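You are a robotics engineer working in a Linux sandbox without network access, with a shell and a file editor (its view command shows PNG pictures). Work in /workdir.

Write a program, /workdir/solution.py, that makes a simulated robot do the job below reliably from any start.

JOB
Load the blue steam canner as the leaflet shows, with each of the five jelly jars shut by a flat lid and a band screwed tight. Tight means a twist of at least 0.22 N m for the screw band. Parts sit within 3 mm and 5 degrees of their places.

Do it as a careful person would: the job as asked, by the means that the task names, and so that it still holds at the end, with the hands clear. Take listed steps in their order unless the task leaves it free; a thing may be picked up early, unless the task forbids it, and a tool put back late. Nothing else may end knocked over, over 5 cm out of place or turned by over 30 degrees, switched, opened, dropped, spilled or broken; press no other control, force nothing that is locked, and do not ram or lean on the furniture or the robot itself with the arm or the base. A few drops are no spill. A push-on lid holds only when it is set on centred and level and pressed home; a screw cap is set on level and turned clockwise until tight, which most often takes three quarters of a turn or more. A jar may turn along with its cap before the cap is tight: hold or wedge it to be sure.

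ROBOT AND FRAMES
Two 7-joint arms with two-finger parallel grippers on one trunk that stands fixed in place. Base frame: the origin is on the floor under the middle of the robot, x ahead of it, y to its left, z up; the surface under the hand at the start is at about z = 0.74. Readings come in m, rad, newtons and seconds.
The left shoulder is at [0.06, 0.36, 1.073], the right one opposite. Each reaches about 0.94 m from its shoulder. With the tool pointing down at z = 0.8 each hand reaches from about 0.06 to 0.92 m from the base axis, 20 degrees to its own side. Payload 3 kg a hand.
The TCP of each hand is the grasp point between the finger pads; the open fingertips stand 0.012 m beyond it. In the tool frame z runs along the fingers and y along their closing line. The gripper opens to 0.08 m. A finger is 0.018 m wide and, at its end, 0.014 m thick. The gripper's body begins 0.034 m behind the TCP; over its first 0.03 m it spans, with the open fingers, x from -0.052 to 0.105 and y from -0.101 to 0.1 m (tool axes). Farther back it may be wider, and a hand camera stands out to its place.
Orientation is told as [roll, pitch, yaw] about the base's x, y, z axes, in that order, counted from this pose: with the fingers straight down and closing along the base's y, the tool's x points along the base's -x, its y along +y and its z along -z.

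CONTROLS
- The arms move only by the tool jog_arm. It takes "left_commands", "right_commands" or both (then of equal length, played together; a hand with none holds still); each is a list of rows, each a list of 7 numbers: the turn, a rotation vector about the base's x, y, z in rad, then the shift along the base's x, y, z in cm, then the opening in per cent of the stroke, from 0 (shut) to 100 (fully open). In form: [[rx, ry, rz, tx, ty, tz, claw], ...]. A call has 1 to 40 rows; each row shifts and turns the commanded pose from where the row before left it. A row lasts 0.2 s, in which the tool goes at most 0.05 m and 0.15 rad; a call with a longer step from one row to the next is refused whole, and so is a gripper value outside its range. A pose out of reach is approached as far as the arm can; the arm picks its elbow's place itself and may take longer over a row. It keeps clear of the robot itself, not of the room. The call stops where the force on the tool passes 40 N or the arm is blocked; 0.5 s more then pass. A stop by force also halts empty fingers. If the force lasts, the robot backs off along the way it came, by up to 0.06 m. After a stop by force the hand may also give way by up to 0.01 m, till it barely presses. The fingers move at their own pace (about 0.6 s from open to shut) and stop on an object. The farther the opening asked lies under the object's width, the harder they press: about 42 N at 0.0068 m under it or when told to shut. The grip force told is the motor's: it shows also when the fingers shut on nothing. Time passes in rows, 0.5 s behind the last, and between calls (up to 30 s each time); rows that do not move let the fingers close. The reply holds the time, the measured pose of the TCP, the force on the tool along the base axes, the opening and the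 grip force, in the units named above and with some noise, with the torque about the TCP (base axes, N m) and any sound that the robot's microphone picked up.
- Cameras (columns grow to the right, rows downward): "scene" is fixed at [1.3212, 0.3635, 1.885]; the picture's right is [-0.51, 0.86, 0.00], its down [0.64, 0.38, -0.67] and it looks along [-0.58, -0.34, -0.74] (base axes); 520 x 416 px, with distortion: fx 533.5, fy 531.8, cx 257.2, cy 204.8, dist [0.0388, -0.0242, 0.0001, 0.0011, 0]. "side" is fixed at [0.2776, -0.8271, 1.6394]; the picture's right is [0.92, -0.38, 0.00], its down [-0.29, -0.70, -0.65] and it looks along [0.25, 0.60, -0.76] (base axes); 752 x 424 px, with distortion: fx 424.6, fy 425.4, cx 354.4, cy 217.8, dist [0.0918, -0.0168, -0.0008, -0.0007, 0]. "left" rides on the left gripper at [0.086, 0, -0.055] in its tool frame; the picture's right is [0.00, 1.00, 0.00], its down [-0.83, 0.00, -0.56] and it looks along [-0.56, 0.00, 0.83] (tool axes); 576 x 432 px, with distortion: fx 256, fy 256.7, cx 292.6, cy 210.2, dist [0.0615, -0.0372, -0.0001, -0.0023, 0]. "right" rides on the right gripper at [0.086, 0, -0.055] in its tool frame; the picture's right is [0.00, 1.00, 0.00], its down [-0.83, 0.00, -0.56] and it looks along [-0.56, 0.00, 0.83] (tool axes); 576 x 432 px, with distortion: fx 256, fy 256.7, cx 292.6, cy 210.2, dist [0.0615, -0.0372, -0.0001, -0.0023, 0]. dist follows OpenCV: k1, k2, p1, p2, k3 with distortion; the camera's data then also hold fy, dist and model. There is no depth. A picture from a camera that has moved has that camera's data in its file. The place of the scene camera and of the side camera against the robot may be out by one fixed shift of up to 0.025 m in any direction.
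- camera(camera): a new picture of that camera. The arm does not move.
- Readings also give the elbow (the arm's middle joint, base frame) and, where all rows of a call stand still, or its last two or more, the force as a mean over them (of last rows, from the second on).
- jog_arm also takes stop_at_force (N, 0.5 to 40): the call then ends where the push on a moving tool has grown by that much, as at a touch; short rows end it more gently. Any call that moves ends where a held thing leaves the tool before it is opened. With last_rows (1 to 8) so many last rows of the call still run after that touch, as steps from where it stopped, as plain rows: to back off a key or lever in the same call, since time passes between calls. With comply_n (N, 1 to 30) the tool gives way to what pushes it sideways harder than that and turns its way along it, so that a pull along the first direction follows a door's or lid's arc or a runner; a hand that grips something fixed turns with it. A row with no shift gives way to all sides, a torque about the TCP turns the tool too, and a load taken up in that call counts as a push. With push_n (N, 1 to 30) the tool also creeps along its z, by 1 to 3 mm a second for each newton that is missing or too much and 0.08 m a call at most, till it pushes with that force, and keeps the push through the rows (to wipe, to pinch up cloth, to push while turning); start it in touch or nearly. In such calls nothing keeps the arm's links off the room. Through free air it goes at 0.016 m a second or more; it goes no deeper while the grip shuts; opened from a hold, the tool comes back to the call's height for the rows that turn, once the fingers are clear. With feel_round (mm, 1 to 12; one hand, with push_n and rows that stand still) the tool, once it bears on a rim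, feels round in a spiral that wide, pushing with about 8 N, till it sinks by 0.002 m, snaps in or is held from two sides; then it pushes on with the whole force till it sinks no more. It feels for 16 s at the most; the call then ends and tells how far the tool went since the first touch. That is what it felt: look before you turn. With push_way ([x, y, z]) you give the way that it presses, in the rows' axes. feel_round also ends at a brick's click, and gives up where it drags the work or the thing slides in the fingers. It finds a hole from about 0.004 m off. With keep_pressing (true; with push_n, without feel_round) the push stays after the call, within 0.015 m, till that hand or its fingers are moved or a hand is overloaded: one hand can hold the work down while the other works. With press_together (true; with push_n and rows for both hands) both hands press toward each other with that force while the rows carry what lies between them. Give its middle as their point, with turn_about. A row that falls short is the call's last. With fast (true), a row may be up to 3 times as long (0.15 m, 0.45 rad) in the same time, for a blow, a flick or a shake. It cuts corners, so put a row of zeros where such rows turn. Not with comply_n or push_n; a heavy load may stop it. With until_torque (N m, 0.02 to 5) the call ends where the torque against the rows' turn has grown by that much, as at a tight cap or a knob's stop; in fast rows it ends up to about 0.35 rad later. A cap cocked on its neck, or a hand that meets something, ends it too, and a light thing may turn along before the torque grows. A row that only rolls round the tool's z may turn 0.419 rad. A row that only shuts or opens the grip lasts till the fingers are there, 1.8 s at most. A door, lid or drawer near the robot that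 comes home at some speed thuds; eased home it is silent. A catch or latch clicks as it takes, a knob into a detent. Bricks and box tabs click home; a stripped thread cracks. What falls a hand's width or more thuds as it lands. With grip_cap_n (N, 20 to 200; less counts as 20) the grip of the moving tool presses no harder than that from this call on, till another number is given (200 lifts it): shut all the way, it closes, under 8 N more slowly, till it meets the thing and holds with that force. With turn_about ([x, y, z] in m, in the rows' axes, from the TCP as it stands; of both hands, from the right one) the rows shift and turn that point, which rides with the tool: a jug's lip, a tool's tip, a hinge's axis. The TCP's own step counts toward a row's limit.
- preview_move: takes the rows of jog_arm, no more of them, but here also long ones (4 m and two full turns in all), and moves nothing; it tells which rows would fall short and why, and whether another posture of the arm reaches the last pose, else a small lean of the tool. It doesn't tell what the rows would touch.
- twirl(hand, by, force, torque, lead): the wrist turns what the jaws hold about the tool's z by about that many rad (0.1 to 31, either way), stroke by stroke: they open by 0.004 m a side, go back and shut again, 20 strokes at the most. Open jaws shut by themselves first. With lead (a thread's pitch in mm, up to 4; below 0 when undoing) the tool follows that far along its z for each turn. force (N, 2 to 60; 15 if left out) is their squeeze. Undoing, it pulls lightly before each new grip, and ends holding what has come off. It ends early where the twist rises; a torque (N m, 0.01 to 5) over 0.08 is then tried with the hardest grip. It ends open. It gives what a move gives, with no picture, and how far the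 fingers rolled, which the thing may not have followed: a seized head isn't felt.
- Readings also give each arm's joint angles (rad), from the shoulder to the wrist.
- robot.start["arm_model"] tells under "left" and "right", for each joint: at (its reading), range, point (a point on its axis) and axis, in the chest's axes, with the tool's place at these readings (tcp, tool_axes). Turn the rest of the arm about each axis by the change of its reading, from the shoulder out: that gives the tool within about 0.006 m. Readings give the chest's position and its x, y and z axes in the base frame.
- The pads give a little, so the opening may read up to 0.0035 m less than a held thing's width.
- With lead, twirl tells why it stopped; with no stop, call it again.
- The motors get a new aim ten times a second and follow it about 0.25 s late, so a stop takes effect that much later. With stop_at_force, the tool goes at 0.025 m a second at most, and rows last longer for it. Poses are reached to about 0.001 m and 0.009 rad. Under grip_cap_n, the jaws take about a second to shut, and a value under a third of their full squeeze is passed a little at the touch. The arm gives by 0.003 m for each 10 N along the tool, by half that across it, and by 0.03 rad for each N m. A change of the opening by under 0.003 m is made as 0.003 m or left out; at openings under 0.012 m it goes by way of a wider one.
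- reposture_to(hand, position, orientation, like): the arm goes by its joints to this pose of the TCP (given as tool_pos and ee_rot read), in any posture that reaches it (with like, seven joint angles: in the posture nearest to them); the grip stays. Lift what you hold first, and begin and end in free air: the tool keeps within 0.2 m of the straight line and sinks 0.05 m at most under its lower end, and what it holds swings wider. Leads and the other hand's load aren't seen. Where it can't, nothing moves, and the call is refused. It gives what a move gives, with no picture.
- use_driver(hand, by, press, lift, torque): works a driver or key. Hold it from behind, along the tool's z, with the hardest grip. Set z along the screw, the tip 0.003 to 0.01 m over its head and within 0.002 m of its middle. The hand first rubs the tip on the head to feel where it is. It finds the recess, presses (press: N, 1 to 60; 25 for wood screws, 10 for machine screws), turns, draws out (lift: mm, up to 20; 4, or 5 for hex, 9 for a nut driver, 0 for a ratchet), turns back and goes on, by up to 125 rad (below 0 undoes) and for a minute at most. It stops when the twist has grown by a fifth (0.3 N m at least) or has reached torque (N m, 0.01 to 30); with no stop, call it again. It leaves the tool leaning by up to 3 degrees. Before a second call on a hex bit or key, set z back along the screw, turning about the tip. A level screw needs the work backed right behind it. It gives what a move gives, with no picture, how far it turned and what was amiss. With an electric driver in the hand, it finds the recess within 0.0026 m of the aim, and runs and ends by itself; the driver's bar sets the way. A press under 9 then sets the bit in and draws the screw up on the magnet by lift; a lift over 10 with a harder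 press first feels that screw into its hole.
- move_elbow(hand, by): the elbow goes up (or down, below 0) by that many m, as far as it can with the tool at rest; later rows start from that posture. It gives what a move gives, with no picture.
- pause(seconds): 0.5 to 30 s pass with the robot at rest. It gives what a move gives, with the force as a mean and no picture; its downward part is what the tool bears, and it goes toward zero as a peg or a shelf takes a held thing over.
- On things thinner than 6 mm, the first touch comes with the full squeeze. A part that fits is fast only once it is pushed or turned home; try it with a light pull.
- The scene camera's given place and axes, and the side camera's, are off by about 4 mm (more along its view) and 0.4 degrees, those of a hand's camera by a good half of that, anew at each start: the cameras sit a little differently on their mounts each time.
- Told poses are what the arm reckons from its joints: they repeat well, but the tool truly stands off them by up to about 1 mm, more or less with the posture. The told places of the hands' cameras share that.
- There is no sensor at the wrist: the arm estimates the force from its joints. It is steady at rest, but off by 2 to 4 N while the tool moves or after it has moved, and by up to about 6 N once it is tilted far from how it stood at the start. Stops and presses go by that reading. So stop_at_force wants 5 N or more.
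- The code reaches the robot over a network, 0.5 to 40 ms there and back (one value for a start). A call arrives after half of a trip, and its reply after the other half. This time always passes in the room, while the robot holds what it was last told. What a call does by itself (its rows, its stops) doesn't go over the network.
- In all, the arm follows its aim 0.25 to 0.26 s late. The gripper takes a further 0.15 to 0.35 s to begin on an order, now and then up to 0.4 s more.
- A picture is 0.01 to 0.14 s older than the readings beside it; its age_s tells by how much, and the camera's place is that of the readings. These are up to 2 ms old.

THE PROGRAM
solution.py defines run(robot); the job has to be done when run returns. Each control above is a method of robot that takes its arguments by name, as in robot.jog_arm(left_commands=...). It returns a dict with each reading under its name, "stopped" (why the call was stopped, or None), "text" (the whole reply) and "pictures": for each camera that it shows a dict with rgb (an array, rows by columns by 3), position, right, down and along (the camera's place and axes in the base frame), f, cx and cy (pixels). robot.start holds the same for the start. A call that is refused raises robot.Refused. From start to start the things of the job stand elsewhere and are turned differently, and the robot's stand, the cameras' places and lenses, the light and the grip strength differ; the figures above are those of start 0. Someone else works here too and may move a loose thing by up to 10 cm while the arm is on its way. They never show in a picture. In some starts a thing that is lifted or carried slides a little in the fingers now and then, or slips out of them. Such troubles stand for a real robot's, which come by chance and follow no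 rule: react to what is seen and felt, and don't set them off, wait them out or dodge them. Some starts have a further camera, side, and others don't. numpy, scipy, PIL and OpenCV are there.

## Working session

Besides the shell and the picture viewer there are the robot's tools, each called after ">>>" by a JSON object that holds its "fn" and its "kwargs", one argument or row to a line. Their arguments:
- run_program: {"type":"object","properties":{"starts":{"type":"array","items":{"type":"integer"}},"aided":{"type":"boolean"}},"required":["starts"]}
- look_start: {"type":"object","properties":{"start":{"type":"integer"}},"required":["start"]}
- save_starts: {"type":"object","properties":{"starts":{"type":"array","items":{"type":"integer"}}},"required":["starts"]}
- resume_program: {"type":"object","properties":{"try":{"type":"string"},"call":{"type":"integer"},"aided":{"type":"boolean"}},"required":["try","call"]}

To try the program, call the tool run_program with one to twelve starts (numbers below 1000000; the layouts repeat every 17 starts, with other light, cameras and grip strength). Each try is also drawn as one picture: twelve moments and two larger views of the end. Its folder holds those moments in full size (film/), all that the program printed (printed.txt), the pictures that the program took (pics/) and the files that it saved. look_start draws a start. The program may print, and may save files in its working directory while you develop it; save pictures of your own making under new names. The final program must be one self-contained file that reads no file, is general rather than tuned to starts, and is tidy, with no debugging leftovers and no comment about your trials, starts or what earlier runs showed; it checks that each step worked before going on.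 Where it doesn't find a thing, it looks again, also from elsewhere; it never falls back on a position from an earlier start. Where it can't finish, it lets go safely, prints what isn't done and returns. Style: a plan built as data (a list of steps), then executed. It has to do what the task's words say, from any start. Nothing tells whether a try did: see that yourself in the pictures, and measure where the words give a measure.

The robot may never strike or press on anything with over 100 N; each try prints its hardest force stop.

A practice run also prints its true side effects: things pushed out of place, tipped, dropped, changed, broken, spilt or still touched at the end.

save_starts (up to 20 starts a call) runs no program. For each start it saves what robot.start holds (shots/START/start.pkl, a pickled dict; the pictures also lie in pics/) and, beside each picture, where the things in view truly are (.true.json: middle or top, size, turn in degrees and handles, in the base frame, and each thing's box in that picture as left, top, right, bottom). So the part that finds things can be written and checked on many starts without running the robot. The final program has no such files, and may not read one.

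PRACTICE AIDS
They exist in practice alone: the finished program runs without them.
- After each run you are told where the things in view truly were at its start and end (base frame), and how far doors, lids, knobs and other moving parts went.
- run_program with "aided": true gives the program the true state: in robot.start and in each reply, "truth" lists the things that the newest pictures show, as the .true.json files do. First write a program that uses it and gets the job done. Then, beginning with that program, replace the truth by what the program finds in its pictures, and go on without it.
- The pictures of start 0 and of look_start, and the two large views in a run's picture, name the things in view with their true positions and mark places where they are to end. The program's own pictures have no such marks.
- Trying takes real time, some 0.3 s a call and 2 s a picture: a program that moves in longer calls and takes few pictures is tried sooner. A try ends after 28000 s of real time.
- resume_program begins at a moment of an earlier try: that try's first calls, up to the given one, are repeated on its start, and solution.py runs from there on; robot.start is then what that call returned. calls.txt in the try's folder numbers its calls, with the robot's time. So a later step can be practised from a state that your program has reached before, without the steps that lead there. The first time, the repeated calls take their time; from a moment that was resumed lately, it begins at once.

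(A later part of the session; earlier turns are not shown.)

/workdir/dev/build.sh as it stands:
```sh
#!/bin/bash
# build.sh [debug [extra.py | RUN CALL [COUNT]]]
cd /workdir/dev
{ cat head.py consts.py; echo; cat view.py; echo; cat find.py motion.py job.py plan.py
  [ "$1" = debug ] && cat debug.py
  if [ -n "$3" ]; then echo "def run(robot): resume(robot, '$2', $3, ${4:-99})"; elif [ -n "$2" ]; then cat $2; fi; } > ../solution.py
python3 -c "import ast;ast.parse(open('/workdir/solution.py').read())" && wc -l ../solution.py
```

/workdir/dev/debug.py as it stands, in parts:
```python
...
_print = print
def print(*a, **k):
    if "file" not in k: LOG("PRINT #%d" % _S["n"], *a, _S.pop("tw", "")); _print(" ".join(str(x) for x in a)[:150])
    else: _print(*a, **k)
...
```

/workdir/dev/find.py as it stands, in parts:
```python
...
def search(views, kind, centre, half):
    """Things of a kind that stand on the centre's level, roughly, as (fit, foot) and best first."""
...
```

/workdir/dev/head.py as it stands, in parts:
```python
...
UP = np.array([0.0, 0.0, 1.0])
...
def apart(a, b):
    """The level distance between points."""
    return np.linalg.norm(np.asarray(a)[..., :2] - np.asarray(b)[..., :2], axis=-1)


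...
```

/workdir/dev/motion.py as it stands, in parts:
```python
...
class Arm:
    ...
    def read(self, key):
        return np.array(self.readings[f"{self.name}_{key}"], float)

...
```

View /workdir/v/a.png

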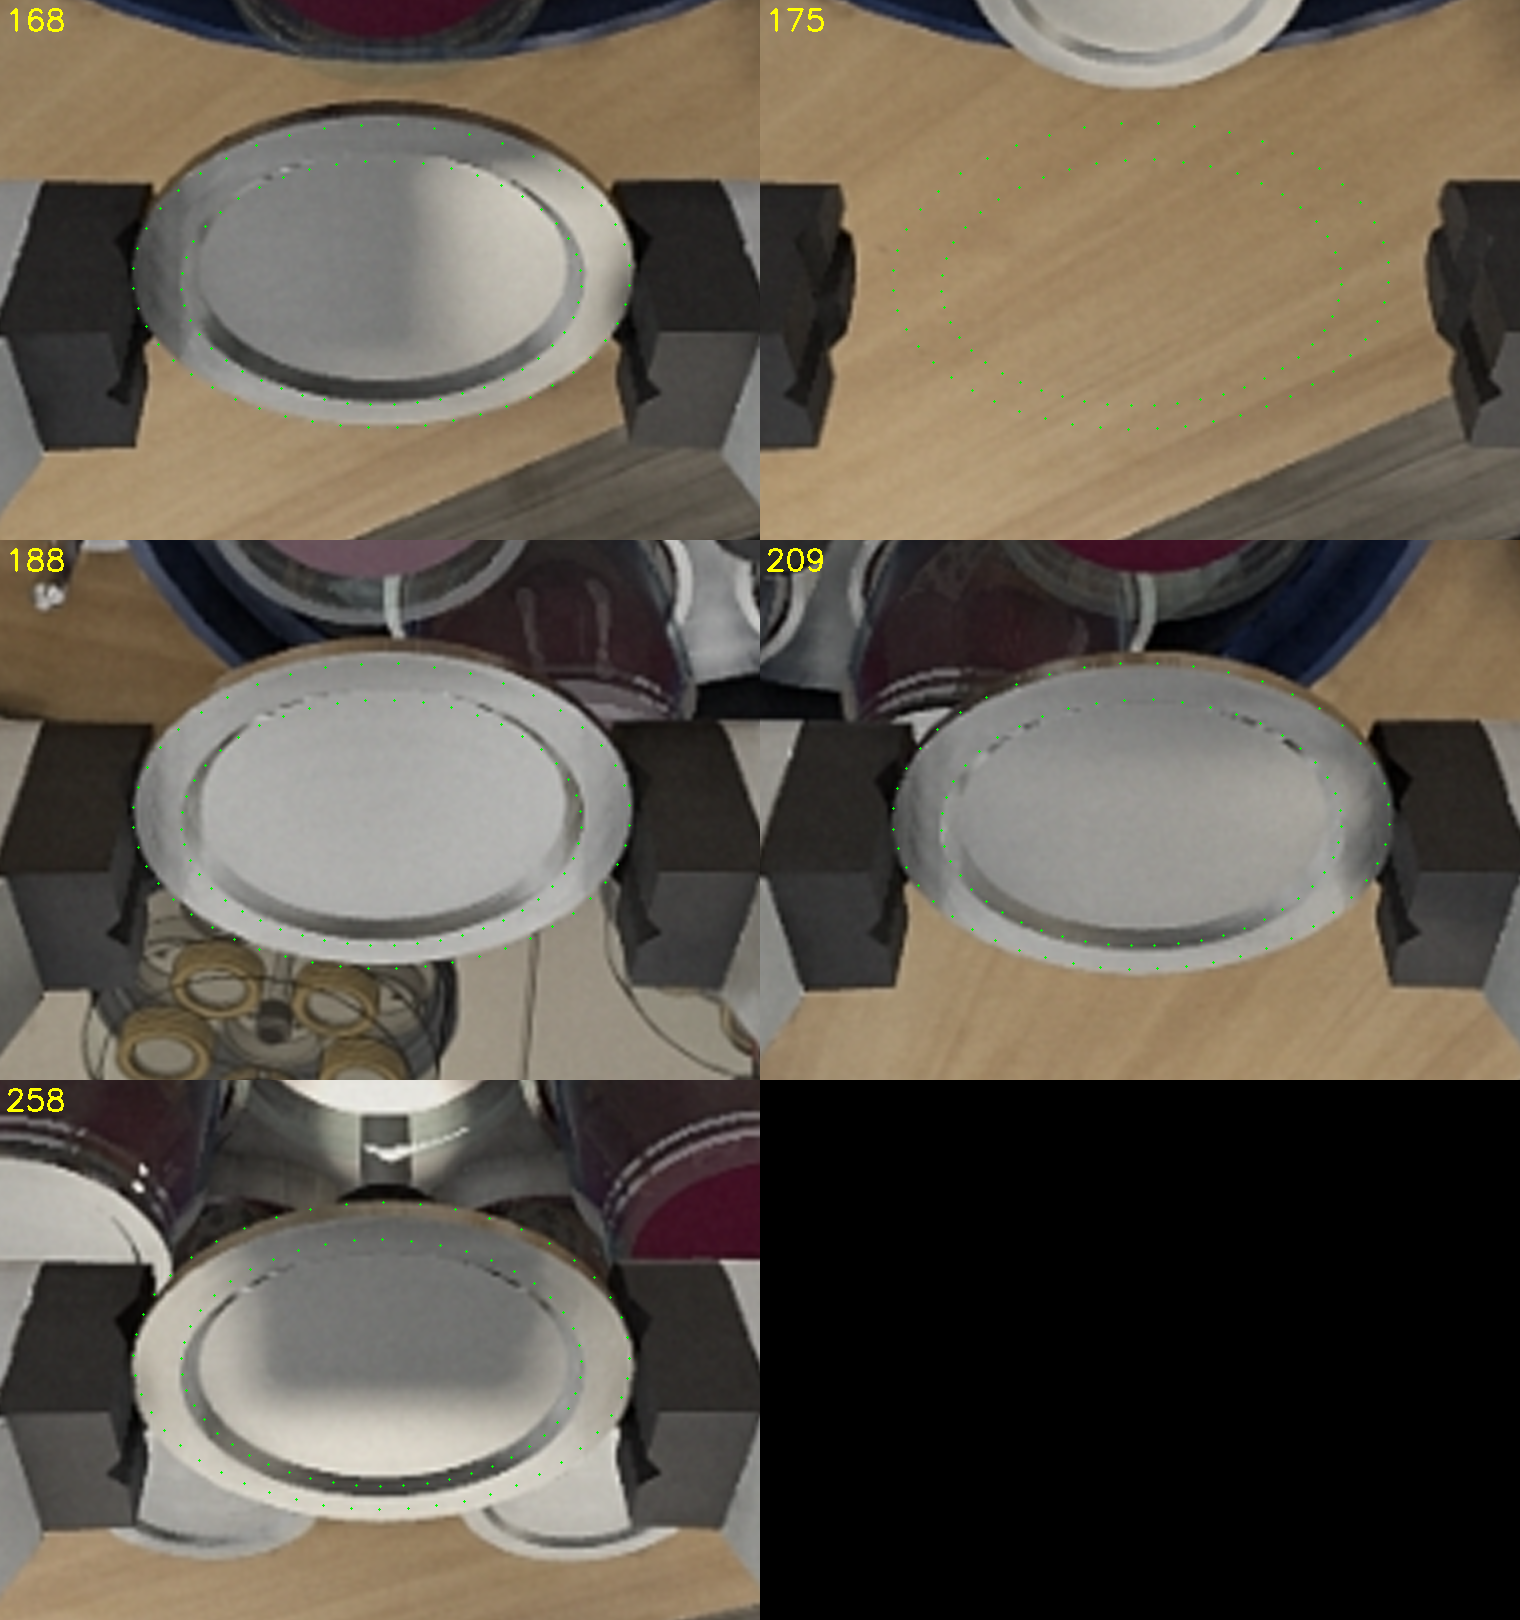

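```bash
cd /workdir/dev; cat > t60.py <<'E'
import re,glob,numpy as np
rows=[]
for f in sorted(glob.glob('/workdir/runs/0[4-7]*/log.txt')):
    L=open(f).read().split('\n')
    for i,l in enumerate(L):
        if ' lower lid ->' in l:
            nxt=[x for x in L[i+1:i+4] if 'locate lid' in x]
            if not nxt: continue
            m=re.search(r'moved \[(.*?)\]',nxt[0]); left=re.search(r'left (\S+)',l)[1]
            ch=[x for x in L[max(0,i-14):i] if 'choose' in x]; A=re.findall(r'A\((.*?),',ch[-1]) if ch else [0,0]
            d=np.array(m[1].split(),float) if m else np.array([99,99.]); yaw=float(A[-1])
            x=-(d[0]*np.cos(yaw)+d[1]*np.sin(yaw)); y=-d[0]*np.sin(yaw)+d[1]*np.cos(yaw)
            rows.append((f.split('/')[-2],l.split()[1],round(np.hypot(*d),1),round(x,1),round(y,1),float(left),'stop' if 'stop_at_force' in L[i-1] else ''))
r=np.array([x[2] for x in rows]); print(len(r),np.percentile(r,[50,75,90,95,99]),[(t,(r>t).sum()) for t in (1.9,3,4.5,8,15,50)])
for x in rows:
    if x[2]>3: print(x)
print(np.percentile([x[5] for x in rows],[1,10,50,90,99]), sum(x[6]=='stop' for x in rows))
E
python3 t60.py
cat > x18.py <<'E'
def run(robot):
    r = robot.start
    def show(tag, r): _print(tag, r["clock"], r["right_tool_pos"], r["right_ee_rot"], r["right_contact_force"], r["right_width"], r["right_grip_force"], r.get("stopped"), [l for l in r["text"].split("\n") if "heard" in l])
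    show("start", r)
    robot.camera(camera="right")
    r = robot.jog_arm(right_commands=[[0, 0, 0, 0, 0, 0, 72.5]], grip_cap_n=200); show("open", r)
    robot.camera(camera="right")
E
./build.sh debug x18.py
```

```text
215 [  0.6     0.9     1.7     5.95  123.046] [(1.9, np.int64(20)), (3, np.int64(19)), (4.5, np.int64(15)), (8, np.int64(10)), (15, np.int64(7)), (50, np.int64(3))]
('045_start108', '#266', np.float64(6.3), np.float64(-5.5), np.float64(-3.1), 6.5, '')
('045_start86', '#230', np.float64(5.8), np.float64(0.2), np.float64(5.8), 7.3, '')
('045_start87', '#311', np.float64(3.3), np.float64(-2.8), np.float64(-1.7), 7.2, '')
('045_start94', '#309', np.float64(8.5), np.float64(-7.5), np.float64(-3.9), 6.8, '')
('051_start215', '#356', np.float64(3.3), np.float64(-0.7), np.float64(3.2), 6.1, '')
('051_start218', '#331', np.float64(4.8), np.float64(-4.7), np.float64(-0.9), 6.5, '')
('051_start219', '#274', np.float64(5.3), np.float64(-2.7), np.float64(4.6), 7.6, '')
('061_start204', '#174', np.float64(18.9), np.float64(-3.7), np.float64(-18.5), 8.1, '')
('061_start204', '#207', np.float64(13.3), np.float64(6.9), np.float64(11.4), 6.9, '')
('061_start204', '#265', np.float64(18.3), np.float64(-9.8), np.float64(15.4), 7.9, '')
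('061_start204', '#306', np.float64(17.6), np.float64(9.3), np.float64(14.9), 7.0, '')
('061_start204', '#346', np.float64(15.8), np.float64(-15.8), np.float64(0.6), 7.1, '')
('070_start506', '#249', np.float64(5.4), np.float64(-4.7), np.float64(-2.7), 5.7, '')
('070_start506', '#296', np.float64(4.2), np.float64(-3.7), np.float64(-2.0), 5.7, '')
('072_start600', '#222', np.float64(140.0), np.float64(-99.0), np.float64(99.0), 5.8, '')
('072_start600', '#245', np.float64(140.0), np.float64(-108.4), np.float64(88.6), 5.2, '')
('072_start600', '#315', np.float64(140.0), np.float64(-138.3), np.float64(-21.6), 5.1, '')
('072_start605', '#253', np.float64(4.1), np.float64(-3.8), np.float64(-1.6), 6.0, '')
('072_start607', '#246', np.float64(10.0), np.float64(-6.2), np.float64(7.9), 5.7, '')
[5.014 5.7   6.7   7.8   8.386] 4
1674 ../solution.py
```

>>> {"fn": "resume_program", "kwargs": {
  "try": "074_start623",
  "call": 262,
  "aided": true
}}

```text
start 623: the program ran to its end; ended at 422 s after 3 calls; force stops 0; side effects: none; picture: runs/075_start623/film.png
truly, at the start (base frame, m): canner pan middle [0.68, 0.057, 0.759], turned -87.0 degrees; jar rack middle [0.715, -0.284, 0.771], turned -86.0 degrees; small jelly jar middle [0.477, 0.345, 0.769], turned 76.0 degrees; flat sealing lid middle [0.473, -0.094, 0.76], turned -90.0 degrees; small jelly jar middle [0.578, 0.404, 0.769], turned -101.0 degrees; flat sealing lid middle [0.473, -0.157, 0.76], turned -90.0 degrees; small jelly jar middle [0.571, 0.332, 0.769], turned 1.0 degrees; flat sealing lid middle [0.473, -0.22, 0.76], turned -90.0 degrees; small jelly jar middle [0.491, 0.144, 0.769], turned -133.0 degrees; flat sealing lid middle [0.473, -0.283, 0.76], turned -90.0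 degrees; small jelly jar middle [0.682, 0.244, 0.769], turned 86.0 degrees; flat sealing lid middle [0.473, -0.346, 0.76], turned -90.0 degrees; glass canner dome middle [0.788, 0.461, 0.787], turned 74.0 degrees; dial thermometer middle [0.754, -0.044, 0.763], turned -47.0 degrees; screw band middle [0.507, 0.053, 0.746], turned 176.0 degrees; screw band middle [0.548, -0.167, 0.746], turned -95.0 degrees
truly, at the end (base frame, m): canner pan middle [0.68, 0.057, 0.759], turned -87.0 degrees; jar rack middle [0.682, 0.057, 0.775], turned -155.0 degrees; small jelly jar middle [0.735, 0.028, 0.784], turned -35.0 degrees; flat sealing lid middle [0.725, 0.098, 0.813], turned -131.0 degrees; small jelly jar middle [0.725, 0.098, 0.784], turned 166.0 degrees; flat sealing lid middle [0.473, -0.157, 0.76], turned -90.0 degrees; small jelly jar middle [0.67, -0.002, 0.784], turned -86.0 degrees; flat sealing lid middle [0.657, 0.111, 0.813], turned -164.0 degrees; small jelly jar middle [0.622, 0.049, 0.784], turned 117.0 degrees; flat sealing lid middle [0.699, 0.063, 0.778], turned 110.0 degrees; small jelly jar middle [0.657, 0.111, 0.784], turned -110.0 degrees; flat sealing lid middle [0.622, 0.049, 0.813], turned 104.0 degrees; glass canner dome middle [0.788, 0.461, 0.787], turned 74.0 degrees; dial thermometer middle [0.754, -0.044, 0.763], turned -47.0 degrees; screw band middle [0.507, 0.053, 0.746], turned 176.0 degrees; screw band middle [0.548, -0.167, 0.746], turned -95.0 degrees
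start 420.9 [0.7352, 0.0285, 0.8247] [0.003, 0.005, 2.618] [0.3, -0.2, 1.1] 0.0445 19.2 None []
open 422.1 [0.7352, 0.0285, 0.8248] [0.003, 0.005, 2.618] [0.2, -0.3, 1.1] 0.0584 0.2 None []
```

```bash
cd /workdir/dev; ls ../runs/075_start623/pics ../runs/075_start623/film; python3 - <<'E'
import cv2,glob,numpy as np
fs=sorted(f for f in glob.glob('/workdir/runs/075_start623/pics/*right.png'))[-2:]; print(fs)
cv2.imwrite('/workdir/v/a.png',np.hstack([cv2.resize(cv2.imread(f)[130:400,160:420],None,fx=3,fy=3,interpolation=cv2.INTER_CUBIC) for f in fs]))
E
sed -n '/#207 .*lid\|#21[0-9] \|#22[0-9] /p' ../runs/072_start600/log.txt | cut -c1-200 | head -20
```

```text
../runs/075_start623/film:
00_0s.png
01_18s.png
02_61s.png
03_77s.png
04_108s.png
05_139s.png
06_174s.png
07_204s.png
08_258s.png
09_305s.png
10_376s.png
11_422s.png

../runs/075_start623/pics:
301_right.json
301_right.png
303_right.json
303_right.png
['/workdir/runs/075_start623/pics/301_right.png', '/workdir/runs/075_start623/pics/303_right.png']
 359.0 #210 locate lid [ 0.5616 -0.1464] moved [0.2 0.3] fit 0.57 
 367.0 #215 grasp [right lid [ 0.5616 -0.1464  0.7645] 0.0440] ->  at [ 0.5608 -0.1464  0.7647] w 0.0442 
 372.8 #218 locate jar [ 0.7529 -0.0982] moved [-0.1  0.3] fit 0.46 
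 377.5 #222 lower lid -> [ 0.7529 -0.0982  0.8132] at [ 0.7527 -0.0981  0.8257] left 5.8 
 381.3 #226 locate lid NONE near [ 0.7529 -0.0982  0.8115] 
 387.1 #228 locate lid [ 0.7531 -0.098 ] moved [0.2 0.1] fit 0.73 
 387.1 #228 centre_lid [right [ 0.7529 -0.0982  0.8115]] ->   | 
 387.1 STEP #228 lid 3 on its jar
 387.1 #228 serve [right jar 0.7850] -> 0 
 387.1 #228 choose [right [[ 0.56   -0.21    0.7645] [ 0.562  -0.274   0.7645] [ 0.564  -0.336   0.7645]] [ 0.7029 -0.048   0.8237] 0.0580 0.0000] -> [0 A(1.57,-0.00) A(0.10,-0.00)] 
```

View /workdir/v/a.png

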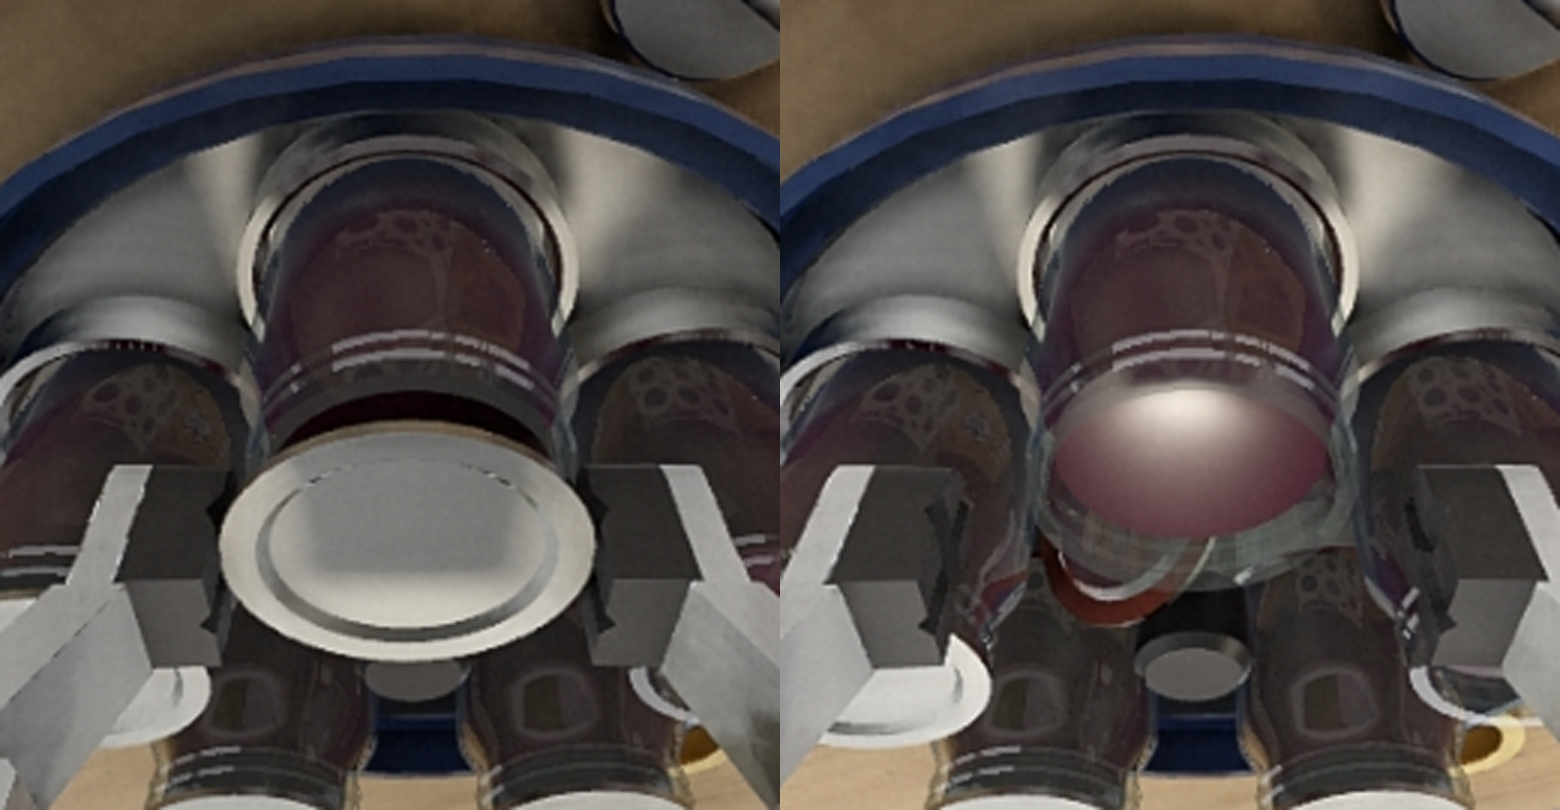

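```bash
cd /workdir/dev; cat > x18.py <<'E'
def run(robot):
    r = robot.start
    def show(tag, r): _print(tag, r["clock"], r["right_tool_pos"], r["right_width"], r["right_grip_force"], r.get("stopped"))
    r = robot.jog_arm(right_commands=[[0, 0, 0, 0, 0, 0, 72.5]]); show("open", r)
    r = robot.camera(camera="right")
    _print([(t["centre"], t["tilt"]) for t in r["truth"] if "sealing" in t["name"]])
E
./build.sh debug x18.py
```

```text
1673 ../solution.py
```

>>> {"fn": "resume_program", "kwargs": {
  "try": "074_start623",
  "call": 262,
  "aided": true
}}

```text
start 623: the program ran to its end; ended at 422 s after 2 calls; force stops 0; side effects: none; picture: runs/076_start623/film.png
truly, at the start (base frame, m): canner pan middle [0.68, 0.057, 0.759], turned -87.0 degrees; jar rack middle [0.715, -0.284, 0.771], turned -86.0 degrees; small jelly jar middle [0.477, 0.345, 0.769], turned 76.0 degrees; flat sealing lid middle [0.473, -0.094, 0.76], turned -90.0 degrees; small jelly jar middle [0.578, 0.404, 0.769], turned -101.0 degrees; flat sealing lid middle [0.473, -0.157, 0.76], turned -90.0 degrees; small jelly jar middle [0.571, 0.332, 0.769], turned 1.0 degrees; flat sealing lid middle [0.473, -0.22, 0.76], turned -90.0 degrees; small jelly jar middle [0.491, 0.144, 0.769], turned -133.0 degrees; flat sealing lid middle [0.473, -0.283, 0.76], turned -90.0 degrees; small jelly jar middle [0.682, 0.244, 0.769], turned 86.0 degrees; flat sealing lid middle [0.473, -0.346, 0.76], turned -90.0 degrees; glass canner dome middle [0.788, 0.461, 0.787], turned 74.0 degrees; dial thermometer middle [0.754, -0.044, 0.763], turned -47.0 degrees; screw band middle [0.507, 0.053, 0.746], turned 176.0 degrees; screw band middle [0.548, -0.167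, 0.746], turned -95.0 degrees
truly, at the end (base frame, m): canner pan middle [0.68, 0.057, 0.759], turned -87.0 degrees; jar rack middle [0.682, 0.057, 0.775], turned -155.0 degrees; small jelly jar middle [0.735, 0.028, 0.784], turned -35.0 degrees; flat sealing lid middle [0.725, 0.098, 0.813], turned -131.0 degrees; small jelly jar middle [0.725, 0.098, 0.784], turned 166.0 degrees; flat sealing lid middle [0.473, -0.157, 0.76], turned -90.0 degrees; small jelly jar middle [0.67, -0.002, 0.784], turned -86.0 degrees; flat sealing lid middle [0.657, 0.111, 0.813], turned -164.0 degrees; small jelly jar middle [0.622, 0.049, 0.784], turned 117.0 degrees; flat sealing lid middle [0.699, 0.063, 0.778], turned 110.0 degrees; small jelly jar middle [0.657, 0.111, 0.784], turned -110.0 degrees; flat sealing lid middle [0.622, 0.049, 0.813], turned 104.0 degrees; glass canner dome middle [0.788, 0.461, 0.787], turned 74.0 degrees; dial thermometer middle [0.754, -0.044, 0.763], turned -47.0 degrees; screw band middle [0.507, 0.053, 0.746], turned 176.0 degrees; screw band middle [0.548, -0.167, 0.746], turned -95.0 degrees
open 422.1 [0.7352, 0.0285, 0.8248] 0.0584 0.0 None
[([0.725, 0.098, 0.813], 0), ([0.473, -0.157, 0.76], 0), ([0.657, 0.111, 0.813], 0), ([0.699, 0.063, 0.778], 102), ([0.622, 0.049, 0.813], 0)]
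```

```bash
cd /workdir/dev; grep -l "deeper between" job_v*.py motion_v*.py final_v*.py | tr '\n' ' '; echo; for r in $(ls ../runs | cut -c1-3 | uniq); do f=$(ls ../runs/${r}_*/solution.py 2>/dev/null | head -1); n=$(cat ../runs/${r}_*/log.txt 2>/dev/null | grep -c "grasp \[right lid"); [ "$n" -gt 0 ] && echo "$r n=$n z: $(cat ../runs/${r}_*/log.txt | grep 'grasp \[right lid' | sed 's/.*lid \[\([^]]*\)\].*/\1/' | awk '{print $3}' | sort | uniq -c | tr -s ' \n' ' ') w: $(cat ../runs/${r}_*/log.txt | grep 'grasp \[right lid' | sed 's/.* w \([0-9.]*\).*/\1/' | cut -c1-5 | sort | uniq -c | tr -s ' \n' ' ') trouble: $(cat ../runs/${r}_*/printed.txt | grep -c '^lid')"; done
```

```text
motion_v12.py motion_v6.py motion_v8.py final_v1.py final_v2.py final_v3.py final_v4.py final_v5.py 
012 n=6 z:  6 0.7685  w:  6 0.043  trouble: 4
013 n=22 z:  22 0.7685  w:  5 0.043 17 0.044  trouble: 8
017 n=21 z:  21 0.7685  w:  7 0.043 14 0.044  trouble: 1
019 n=40 z:  40 0.7685  w:  10 0.043 30 0.044  trouble: 0
020 n=19 z:  19 0.7685  w:  12 0.043 7 0.044  trouble: 0
021 n=42 z:  2 0.7505 40 0.7685  w:  14 0.043 28 0.044  trouble: 3
022 n=3 z:  3 0.7505  w:  3 0.044  trouble: 3
029 n=8 z:  8 0.7685  w:  8 0.043  trouble: 12
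030 n=2 z:  1 0.7667 1 0.7685  w:  2 0.043  trouble: 8
032 n=7 z:  1 0.7528 6 0.7685  w:  7 0.043  trouble: 16
033 n=46 z:  46 0.7685  w:  2 0.042 9 0.043 35 0.044  trouble: 30
036 n=8 z:  5 0.763 3 0.8195  w:  7 0.044 1 0.045  trouble: 0
037 n=13 z:  5 0.7505 1 0.7548 5 0.763 2 0.7665  w:  13 0.044  trouble: 8
038 n=65 z:  55 0.763 10 0.8195  w:  1 0.043 60 0.044 1 0.046 2 0.047 1 0.048  trouble: 2
045 n=66 z:  60 0.763 6 0.8195  w:  63 0.044 2 0.045 1 0.047  trouble: 0
051 n=63 z:  60 0.763 3 0.8195  w:  63 0.044  trouble: 0
061 n=10 z:  5 0.763 5 0.8195  w:  10 0.044  trouble: 0
065 n=39 z:  5 0.7645 34 0.8195  w:  28 0.044 2 0.047 9 0.048  trouble: 0
066 n=5 z:  5 0.7645  w:  5 0.044  trouble: 0
067 n=5 z:  5 0.7645  w:  5 0.044  trouble: 0
068 n=5 z:  5 0.7645  w:  5 0.044  trouble: 0
070 n=18 z:  15 0.7645 3 0.8195  w:  17 0.044 1 0.047  trouble: 0
072 n=62 z:  60 0.7645 2 0.8195  w:  62 0.044  trouble: 0
```

```bash
cd /workdir/dev; sed -i 's#0\[4-7\]\*#0[1-3]*#' t60.py; python3 t60.py | cut -c1-150; cat ../runs/0{19,21,29,32,33}_*/printed.txt | grep '^lid' | sed 's/^lid . on its jar: //' | cut -c1-110 | sort | uniq -c | sort -rn; for s in ../runs/033_*; do echo $s $(grep -c '^lid' $s/printed.txt); done | tr '\n' ' '; for n in 34 35 36; do ls -d ../runs/0${n}_*; done; ls -la x*.py | awk '{print $8,$9}' | tr '\n' ' '
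```

```text
     17 the lid isn't where it was
      8 the right hand has no room or reach there
      8 the lid lies askew
      8 the knob has moved
      4 dropped
      3 the lid isn't properly between the fingers
      3 the hand met something on its way to the lid
      3 it found no way there; nothing moved
      1 the right arm was stopped in row 9 (right hand): the held thing left the tool; the commanded pose is now the m
      1 the right arm was stopped in row 3 (right hand): the held thing left the tool; the commanded pose is now the m
      1 the right arm was stopped in row 2 (right hand): the force on the tool passed its limit at 40 N (the readings 
      1 the right arm was stopped in row 18 (right hand): the held thing left the tool; the commanded pose is now the 
      1 the right arm was stopped in row 17 (right hand): the held thing left the tool; the commanded pose is now the 
      1 the lid is moving
      1 row 1 steps farther than a row can; nothing moved
../runs/033_start52 0 ../runs/033_start53 0 ../runs/033_start55 1 ../runs/033_start57 1 ../runs/033_start59 12 ../runs/033_start60 0 ../runs/033_start61 8 ../runs/033_start63 0 ../runs/033_start64 0 ../runs/033_start66 8 ../runs/034_start52
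../runs/035_start59
../runs/036_start52
21:35 x1.py 15:13 x10.py 15:17 x11.py 15:20 x12.py 18:19 x13.py 17:45 x14.py 19:20 x15.py 21:18 x16.py 23:00 x17.py 01:22 x18.py 02:06 x2.py 02:12 x2band.py 02:12 x2jar.py 01:00 x3.py 10:02 x4.py 02:33 x5.py 05:29 x6.py 07:44 x7.py 12:12 x8.py 13:03 x9.py 06:11 xdrop.py 10:02 xdrop2.py 21:18 xfresh.py Traceback (most recent call last):
  File "/workdir/dev/t60.py", line 11, in <module>
    d=np.array(m[1].split(),float) if m else np.array([99,99.]); yaw=float(A[-1])
                                                                           ~^^^^
IndexError: list index out of range
```

```bash
cd /workdir/dev; cat > x18.py <<'E'
def run(robot):
    def row(x, y, z, g=0): return [0, 0, 0, x, y, z, g]
    robot.jog_arm(right_commands=[row(0, 0, 2.5)] * 3 + [row(-3.4, 2.5, 0)] * 6 + [row(0, 0, 0)] * 2)
    r = robot.jog_arm(right_commands=[row(0, 0, -2.0)] * 7 + [row(0, 0, -0.4)] * 2 + [row(0, 0, 0)] * 2)
    _print(r["right_tool_pos"], r["right_contact_force"], r["right_width"])
    r = robot.camera(camera="right"); _print([(t["centre"], t["tilt"]) for t in r["truth"] if "sealing" in t["name"] and t["centre"][1] > 0.15])
    r = robot.jog_arm(right_commands=[row(0, 0, 0, 72.5)])
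    r = robot.camera(camera="right"); _print([(t["centre"], t["tilt"]) for t in r["truth"] if "sealing" in t["name"] and t["centre"][1] > 0.12])
E
./build.sh debug x18.py
```

```text
1675 ../solution.py
```

>>> {"fn": "resume_program", "kwargs": {
  "try": "074_start623",
  "call": 262,
  "aided": true
}}

```text
start 623: the program ran to its end; ended at 428 s after 5 calls; force stops 0; side effects: none; picture: runs/077_start623/film.png
truly, at the start (base frame, m): canner pan middle [0.68, 0.057, 0.759], turned -87.0 degrees; jar rack middle [0.715, -0.284, 0.771], turned -86.0 degrees; small jelly jar middle [0.477, 0.345, 0.769], turned 76.0 degrees; flat sealing lid middle [0.473, -0.094, 0.76], turned -90.0 degrees; small jelly jar middle [0.578, 0.404, 0.769], turned -101.0 degrees; flat sealing lid middle [0.473, -0.157, 0.76], turned -90.0 degrees; small jelly jar middle [0.571, 0.332, 0.769], turned 1.0 degrees; flat sealing lid middle [0.473, -0.22, 0.76], turned -90.0 degrees; small jelly jar middle [0.491, 0.144, 0.769], turned -133.0 degrees; flat sealing lid middle [0.473, -0.283, 0.76], turned -90.0 degrees; small jelly jar middle [0.682, 0.244, 0.769], turned 86.0 degrees; flat sealing lid middle [0.473, -0.346, 0.76], turned -90.0 degrees; glass canner dome middle [0.788, 0.461, 0.787], turned 74.0 degrees; dial thermometer middle [0.754, -0.044, 0.763], turned -47.0 degrees; screw band middle [0.507, 0.053, 0.746], turned 176.0 degrees; screw band middle [0.548, -0.167, 0.746], turned -95.0 degrees
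truly, at the end (base frame, m): canner pan middle [0.68, 0.057, 0.759], turned -87.0 degrees; jar rack middle [0.682, 0.057, 0.775], turned -155.0 degrees; small jelly jar middle [0.735, 0.028, 0.784], turned -35.0 degrees; flat sealing lid middle [0.725, 0.098, 0.813], turned -131.0 degrees; small jelly jar middle [0.725, 0.098, 0.784], turned 166.0 degrees; flat sealing lid middle [0.473, -0.157, 0.76], turned -90.0 degrees; small jelly jar middle [0.67, -0.002, 0.784], turned -86.0 degrees; flat sealing lid middle [0.657, 0.111, 0.813], turned -164.0 degrees; small jelly jar middle [0.622, 0.049, 0.784], turned 117.0 degrees; flat sealing lid middle [0.532, 0.178, 0.742], turned -30.0 degrees; small jelly jar middle [0.657, 0.111, 0.784], turned -110.0 degrees; flat sealing lid middle [0.622, 0.049, 0.813], turned 104.0 degrees; glass canner dome middle [0.788, 0.461, 0.787], turned 74.0 degrees; dial thermometer middle [0.754, -0.044, 0.763], turned -47.0 degrees; screw band middle [0.507, 0.053, 0.746], turned 176.0 degrees; screw band middle [0.548, -0.167, 0.746], turned -95.0 degrees
[0.531, 0.1781, 0.7518] [-0.2, -1.7, 0.4] 0.0445
[([0.532, 0.178, 0.749], 0)]
[([0.532, 0.178, 0.742], 0)]
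```

```bash
cd /workdir/dev; cat > x18.py <<'E'
def run(robot):
    def row(x, y, z, g=0): return [0, 0, 0, float(x), float(y), float(z), g]
    home = np.array(robot.start["right_tool_pos"]); yaw = robot.start["right_ee_rot"][2]
    Y = np.array([-np.sin(yaw), np.cos(yaw), 0]); r = robot.start
    def go(p, n=2):
        nonlocal r
        for _ in range(n): r = robot.jog_arm(right_commands=[row(*(100 * (p - r["right_tool_pos"])))] + [row(0, 0, 0)] * 2)
    def truth(): 
        t = robot.camera(camera="right")["truth"]
        return [(x["name"][:6], x["centre"], x["tilt"]) for x in t if apart(x["centre"], home) < 0.03]
    for off in (0.0, 0.001, -0.001, 0.002):
        go(home + off * Y + 0.003 * UP, 1); go(home + off * Y + 0.001 * UP, 1); out = []
        for k in range(9):
            r = robot.jog_arm(right_commands=[row(0, 0, -0.12)] + [row(0, 0, 0)] * 2)
            out.append("%.1f:%.0f" % (1e3 * (r["right_tool_pos"][2] - 0.825), r["right_contact_force"][2]))
            if r["right_contact_force"][2] > 22: break
        _print(off, " ".join(out), r["right_width"], truth())
        go(np.array(r["right_tool_pos"]) + 0.012 * UP, 1); _print("   up", r["right_width"], truth())
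E
./build.sh debug x18.py
```

```text
1685 ../solution.py
```

>>> {"fn": "resume_program", "kwargs": {
  "try": "074_start623",
  "call": 262,
  "aided": true
}}

```text
start 623: the program ran to its end; ended at 474 s after 56 calls; force stops 0; side effects: jc flat is still touched; picture: runs/078_start623/film.png
truly, at the start (base frame, m): canner pan middle [0.68, 0.057, 0.759], turned -87.0 degrees; jar rack middle [0.715, -0.284, 0.771], turned -86.0 degrees; small jelly jar middle [0.477, 0.345, 0.769], turned 76.0 degrees; flat sealing lid middle [0.473, -0.094, 0.76], turned -90.0 degrees; small jelly jar middle [0.578, 0.404, 0.769], turned -101.0 degrees; flat sealing lid middle [0.473, -0.157, 0.76], turned -90.0 degrees; small jelly jar middle [0.571, 0.332, 0.769], turned 1.0 degrees; flat sealing lid middle [0.473, -0.22, 0.76], turned -90.0 degrees; small jelly jar middle [0.491, 0.144, 0.769], turned -133.0 degrees; flat sealing lid middle [0.473, -0.283, 0.76], turned -90.0 degrees; small jelly jar middle [0.682, 0.244, 0.769], turned 86.0 degrees; flat sealing lid middle [0.473, -0.346, 0.76], turned -90.0 degrees; glass canner dome middle [0.788, 0.461, 0.787], turned 74.0 degrees; dial thermometer middle [0.754, -0.044, 0.763], turned -47.0 degrees; screw band middle [0.507, 0.053, 0.746], turned 176.0 degrees; screw band middle [0.548, -0.167, 0.746], turned -95.0 degrees
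truly, at the end (base frame, m): canner pan middle [0.68, 0.057, 0.759], turned -87.0 degrees; jar rack middle [0.683, 0.057, 0.775], turned -155.0 degrees; small jelly jar middle [0.734, 0.028, 0.784], turned -36.0 degrees; flat sealing lid middle [0.725, 0.098, 0.813], turned -131.0 degrees; small jelly jar middle [0.725, 0.098, 0.784], turned 166.0 degrees; flat sealing lid middle [0.473, -0.157, 0.76], turned -90.0 degrees; small jelly jar middle [0.67, -0.002, 0.784], turned -86.0 degrees; flat sealing lid middle [0.657, 0.111, 0.813], turned -164.0 degrees; small jelly jar middle [0.622, 0.049, 0.784], turned 117.0 degrees; flat sealing lid middle [0.734, 0.027, 0.823], turned -30.0 degrees; small jelly jar middle [0.657, 0.111, 0.784], turned -110.0 degrees; flat sealing lid middle [0.622, 0.049, 0.813], turned 104.0 degrees; glass canner dome middle [0.788, 0.461, 0.787], turned 74.0 degrees; dial thermometer middle [0.754, -0.044, 0.763], turned -47.0 degrees; screw band middle [0.507, 0.053, 0.746], turned 176.0 degrees; screw band middle [0.548, -0.167, 0.746], turned -95.0 degrees
0.0 -0.8:2 -0.8:4 -0.9:6 -0.9:9 -1.0:11 -1.0:13 -1.0:15 -1.0:16 -1.1:17 0.0445 [('small ', [0.735, 0.029, 0.784], 0), ('flat s', [0.736, 0.029, 0.821], 1)]
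   up 0.0445 [('small ', [0.734, 0.028, 0.784], 0), ('flat s', [0.736, 0.028, 0.823], 0)]
0.001 -0.4:2 -0.5:3 -0.5:4 -0.6:6 -0.6:9 -0.7:11 -0.7:13 -0.7:13 -0.7:15 0.0445 [('small ', [0.735, 0.028, 0.784], 0), ('flat s', [0.736, 0.028, 0.821], 1)]
   up 0.0445 [('small ', [0.734, 0.027, 0.784], 0), ('flat s', [0.736, 0.027, 0.823], 0)]
-0.001 -0.8:2 -0.8:4 -0.9:5 -0.9:8 -0.9:9 -1.0:10 -1.0:12 -1.0:13 -1.1:14 0.0445 [('small ', [0.735, 0.027, 0.784], 0), ('flat s', [0.737, 0.03, 0.821], 1)]
   up 0.0445 [('small ', [0.734, 0.027, 0.784], 0), ('flat s', [0.737, 0.029, 0.823], 0)]
0.002 -0.7:2 -0.7:4 -0.8:7 -0.8:9 -0.8:10 -0.8:11 -0.8:13 -0.9:14 -0.9:17 0.0445 [('small ', [0.734, 0.027, 0.784], 0), ('flat s', [0.735, 0.027, 0.821], 1)]
   up 0.0445 [('small ', [0.734, 0.028, 0.784], 0), ('flat s', [0.734, 0.027, 0.823], 0)]
```

```bash
cd /workdir/dev; cat > t61.py <<'E'
import re,glob,numpy as np,collections
by=collections.defaultdict(list)
for f in sorted(glob.glob('/workdir/runs/0[1-7]*/log.txt')):
    L=open(f).read().split('\n')
    for i,l in enumerate(L):
        if re.search(r' lower (lid|\[right.*lid)',l) or ' lower lid' in l:
            nxt=[x for x in L[i+1:i+6] if 'locate lid' in x and 'NONE' not in x]
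            g=[x for x in L[max(0,i-14):i] if 'grasp [right lid' in x]
            if not g: continue
            z=re.search(r'lid \[(.*?)\]',g[-1])[1].split()[2]
            m=re.search(r'moved \[(.*?)\]',nxt[0]) if nxt else None
            by[z].append((np.hypot(*np.array(m[1].split(),float)) if m else 99,f.split('/')[-2],l.split()[1]))
for z,v in by.items():
    r=np.array([x[0] for x in v]); print(z,len(r),np.percentile(r,[50,75,90]).round(1),[(t,int((r>t).sum())) for t in (1.9,4.5,8,15,50)],[(round(x[0]),x[1],x[2]) for x in v if x[0]>4.5][:14])
E
python3 t61.py; for s in 033_start55 033_start57 033_start59 033_start61; do echo $s; grep -B5 -m1 "PRINT.*lid" ../runs/$s/log.txt | cut -c1-190; done; cat ../runs/03[45]_*/printed.txt | cut -c1-200 | head -30
```

```text
0.7685 183 [0.6 0.8 0.9] [(1.9, 4), (4.5, 2), (8, 1), (15, 1), (50, 1)] [(99, '033_start59', '#226'), (5, '033_start59', '#311')]
0.7505 6 [0.7 0.9 1.2] [(1.9, 0), (4.5, 0), (8, 0), (15, 0), (50, 0)] []
0.763 186 [0.6 0.9 2.7] [(1.9, 20), (4.5, 15), (8, 9), (15, 4), (50, 0)] [(8, '036_start52', '#216'), (6, '036_start52', '#264'), (8, '038_start55', '#221'), (7, '038_start78', '#182'), (10, '038_start83', '#299'), (6, '045_start108', '#266'), (6, '045_start86', '#230'), (8, '045_start94', '#309'), (5, '051_start218', '#331'), (5, '051_start219', '#274'), (19, '061_start204', '#174'), (13, '061_start204', '#207'), (18, '061_start204', '#265'), (18, '061_start204', '#306')]
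0.7645 95 [0.7 0.9 1.6] [(1.9, 9), (4.5, 4), (8, 2), (15, 1), (50, 1)] [(7, '068_start204', '#217'), (99, '068_start204', '#261'), (5, '070_start506', '#249'), (10, '072_start607', '#246')]
033_start55
 463.6 #271 choose [right [[ 0.4455 -0.2739  0.7685]] [ 0.6124 -0.0244  0.826 ] 0.0580 0.0000] -> [0 A(1.47,-0.00) A(1.99,-0.00)] 
 467.2 #273 locate lid [ 0.4446 -0.2724] moved [-0.9  1.5] fit 0.63 err [-0.4  0.6] z0.758 tilt 0
 469.4 #275 locate lid [ 0.4445 -0.2721] moved [-0.1  0.3] fit 0.56 err [-0.5  0.9] z0.758 tilt 0
 478.6 #281 grasp [right lid [ 0.4445 -0.2721  0.7685] 0.0440] ->  at [ 0.4442 -0.2736  0.7682] w 0.0442 true [0.444, -0.272] z0.759 yaw -90 tilt 0
 481.6    #283 right jog_arm {} [ 0.4433 -0.2715  0.867 ] yaw 1.47 F [-0.2  0.   0.6] T [ 0.01 -0.06 -0.02] w 0.0000 stopped in row 3 (right hand): the held thing left the tool; the commande
 481.6 PRINT #283 lid 5 on its jar: the right arm was stopped in row 3 (right hand): the held thing left the tool; the commanded pose is now the measured one 
033_start57
 455.9 #256 choose [right [[ 0.61   -0.498   0.7685] [ 0.608  -0.436   0.7685] [ 0.608  -0.308   0.7685] [ 0.61   -0.37    0.7685]] [ 0.7494 -0.0987  0.826 ] 0.0580 0.0000] -> [0 A(1.68,-0.0
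 460.6 #258 locate lid [ 0.6127 -0.4969] moved [2.7 1.1] fit 0.62 err [ 0.7 -0.9] z0.758 tilt 0
 462.3 #260 locate lid [ 0.6126 -0.4965] moved [-0.1  0.4] fit 0.66 err [ 0.6 -0.5] z0.758 tilt 0
 471.5 #266 grasp [right lid [ 0.6126 -0.4965  0.7685] 0.0440] ->  at [ 0.6127 -0.4969  0.7692] w 0.0440 true [0.613, -0.496] z0.758 yaw -89 tilt 0
 477.0    #268 right jog_arm {} [ 0.75   -0.0985  0.8663] yaw 1.46 F [-1.3  0.   1.7] T [ 0.01 -0.15  0.  ] w 0.0126 stopped in row 18 (right hand): the held thing left the tool; the command
 477.0 PRINT #268 lid 2 on its jar: the right arm was stopped in row 18 (right hand): the held thing left the tool; the commanded pose is now the measured one 
033_start59
 384.2 #223 locate jar [ 0.7447 -0.1411] moved [2.9 0.8] fit 0.48 err [ 0.7 -0.1] z0.755 tilt 0
 387.9 #226 lower lid -> [ 0.7447 -0.1411  0.8155] at [ 0.7449 -0.1411  0.8259] left 1.0 true [0.745, -0.141] z0.817 yaw -140 tilt 0
 396.1 #230 locate lid NONE near [ 0.7447 -0.1411  0.8115] true [0.744, -0.141] z0.856 yaw -140 tilt 0
 400.9 #232 locate lid NONE near [ 0.7447 -0.1411  0.8115] true [0.745, -0.14] z0.866 yaw -28 tilt 0
 407.4 #234 locate lid NONE near [ 0.7447 -0.1411  0.8115] true [0.744, -0.141] z0.866 yaw 150 tilt 0
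 407.4 PRINT #234 lid 3 on its jar: the lid isn't where it was 
033_start61
 295.7 #173 choose [right [[ 0.41   -0.16    0.7685] [ 0.406  -0.222   0.7685] [ 0.4    -0.348   0.7685] [ 0.402  -0.286   0.7685]] [0.6117 0.0261 0.826 ] 0.0580 0.0000] -> [0 A(1.47,-0.00) 
 299.1 #175 locate lid [ 0.4088 -0.1612] moved [-1.2 -1.2] fit 0.63 err [0.8 0.8] z0.758 tilt 0
 300.7 #177 locate lid [ 0.4089 -0.1609] moved [0.1 0.3] fit 0.58 err [0.9 1.1] z0.758 tilt 0
 309.6 #183 grasp [right lid [ 0.4089 -0.1609  0.7685] 0.0440] ->  at [ 0.4085 -0.1606  0.7691] w 0.0441 true [0.408, -0.162] z0.758 yaw -93 tilt 0
 314.7    #185 right jog_arm {} [0.6124 0.0269 0.8675] yaw 0.21 F [-0.5 -1.3 -0.7] T [ 0.   -0.12 -0.13] w 0.0263 stopped in row 17 (right hand): the held thing left the tool; the commanded 
 314.7 PRINT #185 lid 2 on its jar: the right arm was stopped in row 17 (right hand): the held thing left the tool; the commanded pose is now the measured one 
Traceback (most recent call last):
  File "solution.py", line 1465, in run
    arm.align(p + 0.006 * UP, axes); arm.align(p, axes); z = arm.pos[2]
                                     ~~~~~~~~~^^^^^^^^^
  File "solution.py", line 558, in align
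    require(np.linalg.norm(self.pos - point) < 0.003, f"the {self.name} arm doesn't reach there")
    ~~~~~~~^^^^^^^^^^^^^^^^^^^^^^^^^^^^^^^^^^^^^^^^^^^^^^^^^^^^^^^^^^^^^^^^^^^^^^^^^^^^^^^^^^^^^^
  File "solution.py", line 443, in require
    raise Trouble(trouble)
<run_path>.Trouble: the right arm doesn't reach there
```

```bash
cd /workdir/dev; cat > x18.py <<'E'
def run(robot):
    G = [0]
    def row(x, y, z): return [0, 0, 0, float(x), float(y), float(z), G[0]]
    home = np.array(robot.start["right_tool_pos"]); yaw = robot.start["right_ee_rot"][2]
    Y = np.array([-np.sin(yaw), np.cos(yaw), 0]); r = robot.start
    def go(p, n=2):
        nonlocal r
        for _ in range(n): r = robot.jog_arm(right_commands=[row(*(100 * (p - r["right_tool_pos"])))] + [row(0, 0, 0)] * 2)
    def truth(): 
        t = robot.camera(camera="right")["truth"]
        return [(x["centre"], x["tilt"]) for x in t if apart(x["centre"], home) < 0.03]
    G[0] = 45.5 / 0.8; r = robot.jog_arm(right_commands=[row(0, 0, 0)]); _print("eased", r["right_width"], r["right_grip_force"], r["stopped"], truth())
    for off in (0.0, 0.0006, -0.0006, 0.0012, -0.0012, 0.0018):
        go(home + off * Y + 0.002 * UP, 2); p = np.array(r["right_tool_pos"])
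        r = robot.jog_arm(right_commands=[row(0, 0, -0.15)] * 8, stop_at_force=6)
        _print(off, "y %.1f z %.1f" % (1e3 * (p - home) @ Y, 1e3 * (r["right_tool_pos"][2] - 0.825)), r["right_width"], r["right_grip_force"], (r["stopped"] or "")[:60], truth())
        if r["right_tool_pos"][2] < 0.821: break
E
./build.sh debug x18.py
```

```text
1684 ../solution.py
```

>>> {"fn": "resume_program", "kwargs": {
  "try": "074_start623",
  "call": 262,
  "aided": true
}}

```text
start 623: the program ran to its end; ended at 431 s after 10 calls; force stops 0; side effects: none; picture: runs/079_start623/film.png
truly, at the start (base frame, m): canner pan middle [0.68, 0.057, 0.759], turned -87.0 degrees; jar rack middle [0.715, -0.284, 0.771], turned -86.0 degrees; small jelly jar middle [0.477, 0.345, 0.769], turned 76.0 degrees; flat sealing lid middle [0.473, -0.094, 0.76], turned -90.0 degrees; small jelly jar middle [0.578, 0.404, 0.769], turned -101.0 degrees; flat sealing lid middle [0.473, -0.157, 0.76], turned -90.0 degrees; small jelly jar middle [0.571, 0.332, 0.769], turned 1.0 degrees; flat sealing lid middle [0.473, -0.22, 0.76], turned -90.0 degrees; small jelly jar middle [0.491, 0.144, 0.769], turned -133.0 degrees; flat sealing lid middle [0.473, -0.283, 0.76], turned -90.0 degrees; small jelly jar middle [0.682, 0.244, 0.769], turned 86.0 degrees; flat sealing lid middle [0.473, -0.346, 0.76], turned -90.0 degrees; glass canner dome middle [0.788, 0.461, 0.787], turned 74.0 degrees; dial thermometer middle [0.754, -0.044, 0.763], turned -47.0 degrees; screw band middle [0.507, 0.053, 0.746], turned 176.0 degrees; screw band middle [0.548, -0.167, 0.746], turned -95.0 degrees
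truly, at the end (base frame, m): canner pan middle [0.68, 0.057, 0.759], turned -87.0 degrees; jar rack middle [0.682, 0.057, 0.775], turned -155.0 degrees; small jelly jar middle [0.735, 0.028, 0.784], turned -35.0 degrees; flat sealing lid middle [0.725, 0.098, 0.813], turned -131.0 degrees; small jelly jar middle [0.725, 0.098, 0.784], turned 166.0 degrees; flat sealing lid middle [0.473, -0.157, 0.76], turned -90.0 degrees; small jelly jar middle [0.67, -0.002, 0.784], turned -86.0 degrees; flat sealing lid middle [0.657, 0.111, 0.813], turned -164.0 degrees; small jelly jar middle [0.622, 0.049, 0.784], turned 117.0 degrees; flat sealing lid middle [0.699, 0.063, 0.778], turned 110.0 degrees; small jelly jar middle [0.657, 0.111, 0.784], turned -110.0 degrees; flat sealing lid middle [0.622, 0.049, 0.813], turned 104.0 degrees; glass canner dome middle [0.788, 0.461, 0.787], turned 74.0 degrees; dial thermometer middle [0.754, -0.044, 0.763], turned -47.0 degrees; screw band middle [0.507, 0.053, 0.746], turned 176.0 degrees; screw band middle [0.548, -0.167, 0.746], turned -95.0 degrees
eased 0.0453 0.0 None [([0.735, 0.028, 0.784], 0)]
0.0 y -0.1 z -0.5 0.0453 0.0 stopped in row 6 (right hand): the force on the tool changed [([0.735, 0.028, 0.784], 0)]
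0.0006 y 0.9 z -9.8 0.0453 0.0  [([0.735, 0.028, 0.784], 0)]
```

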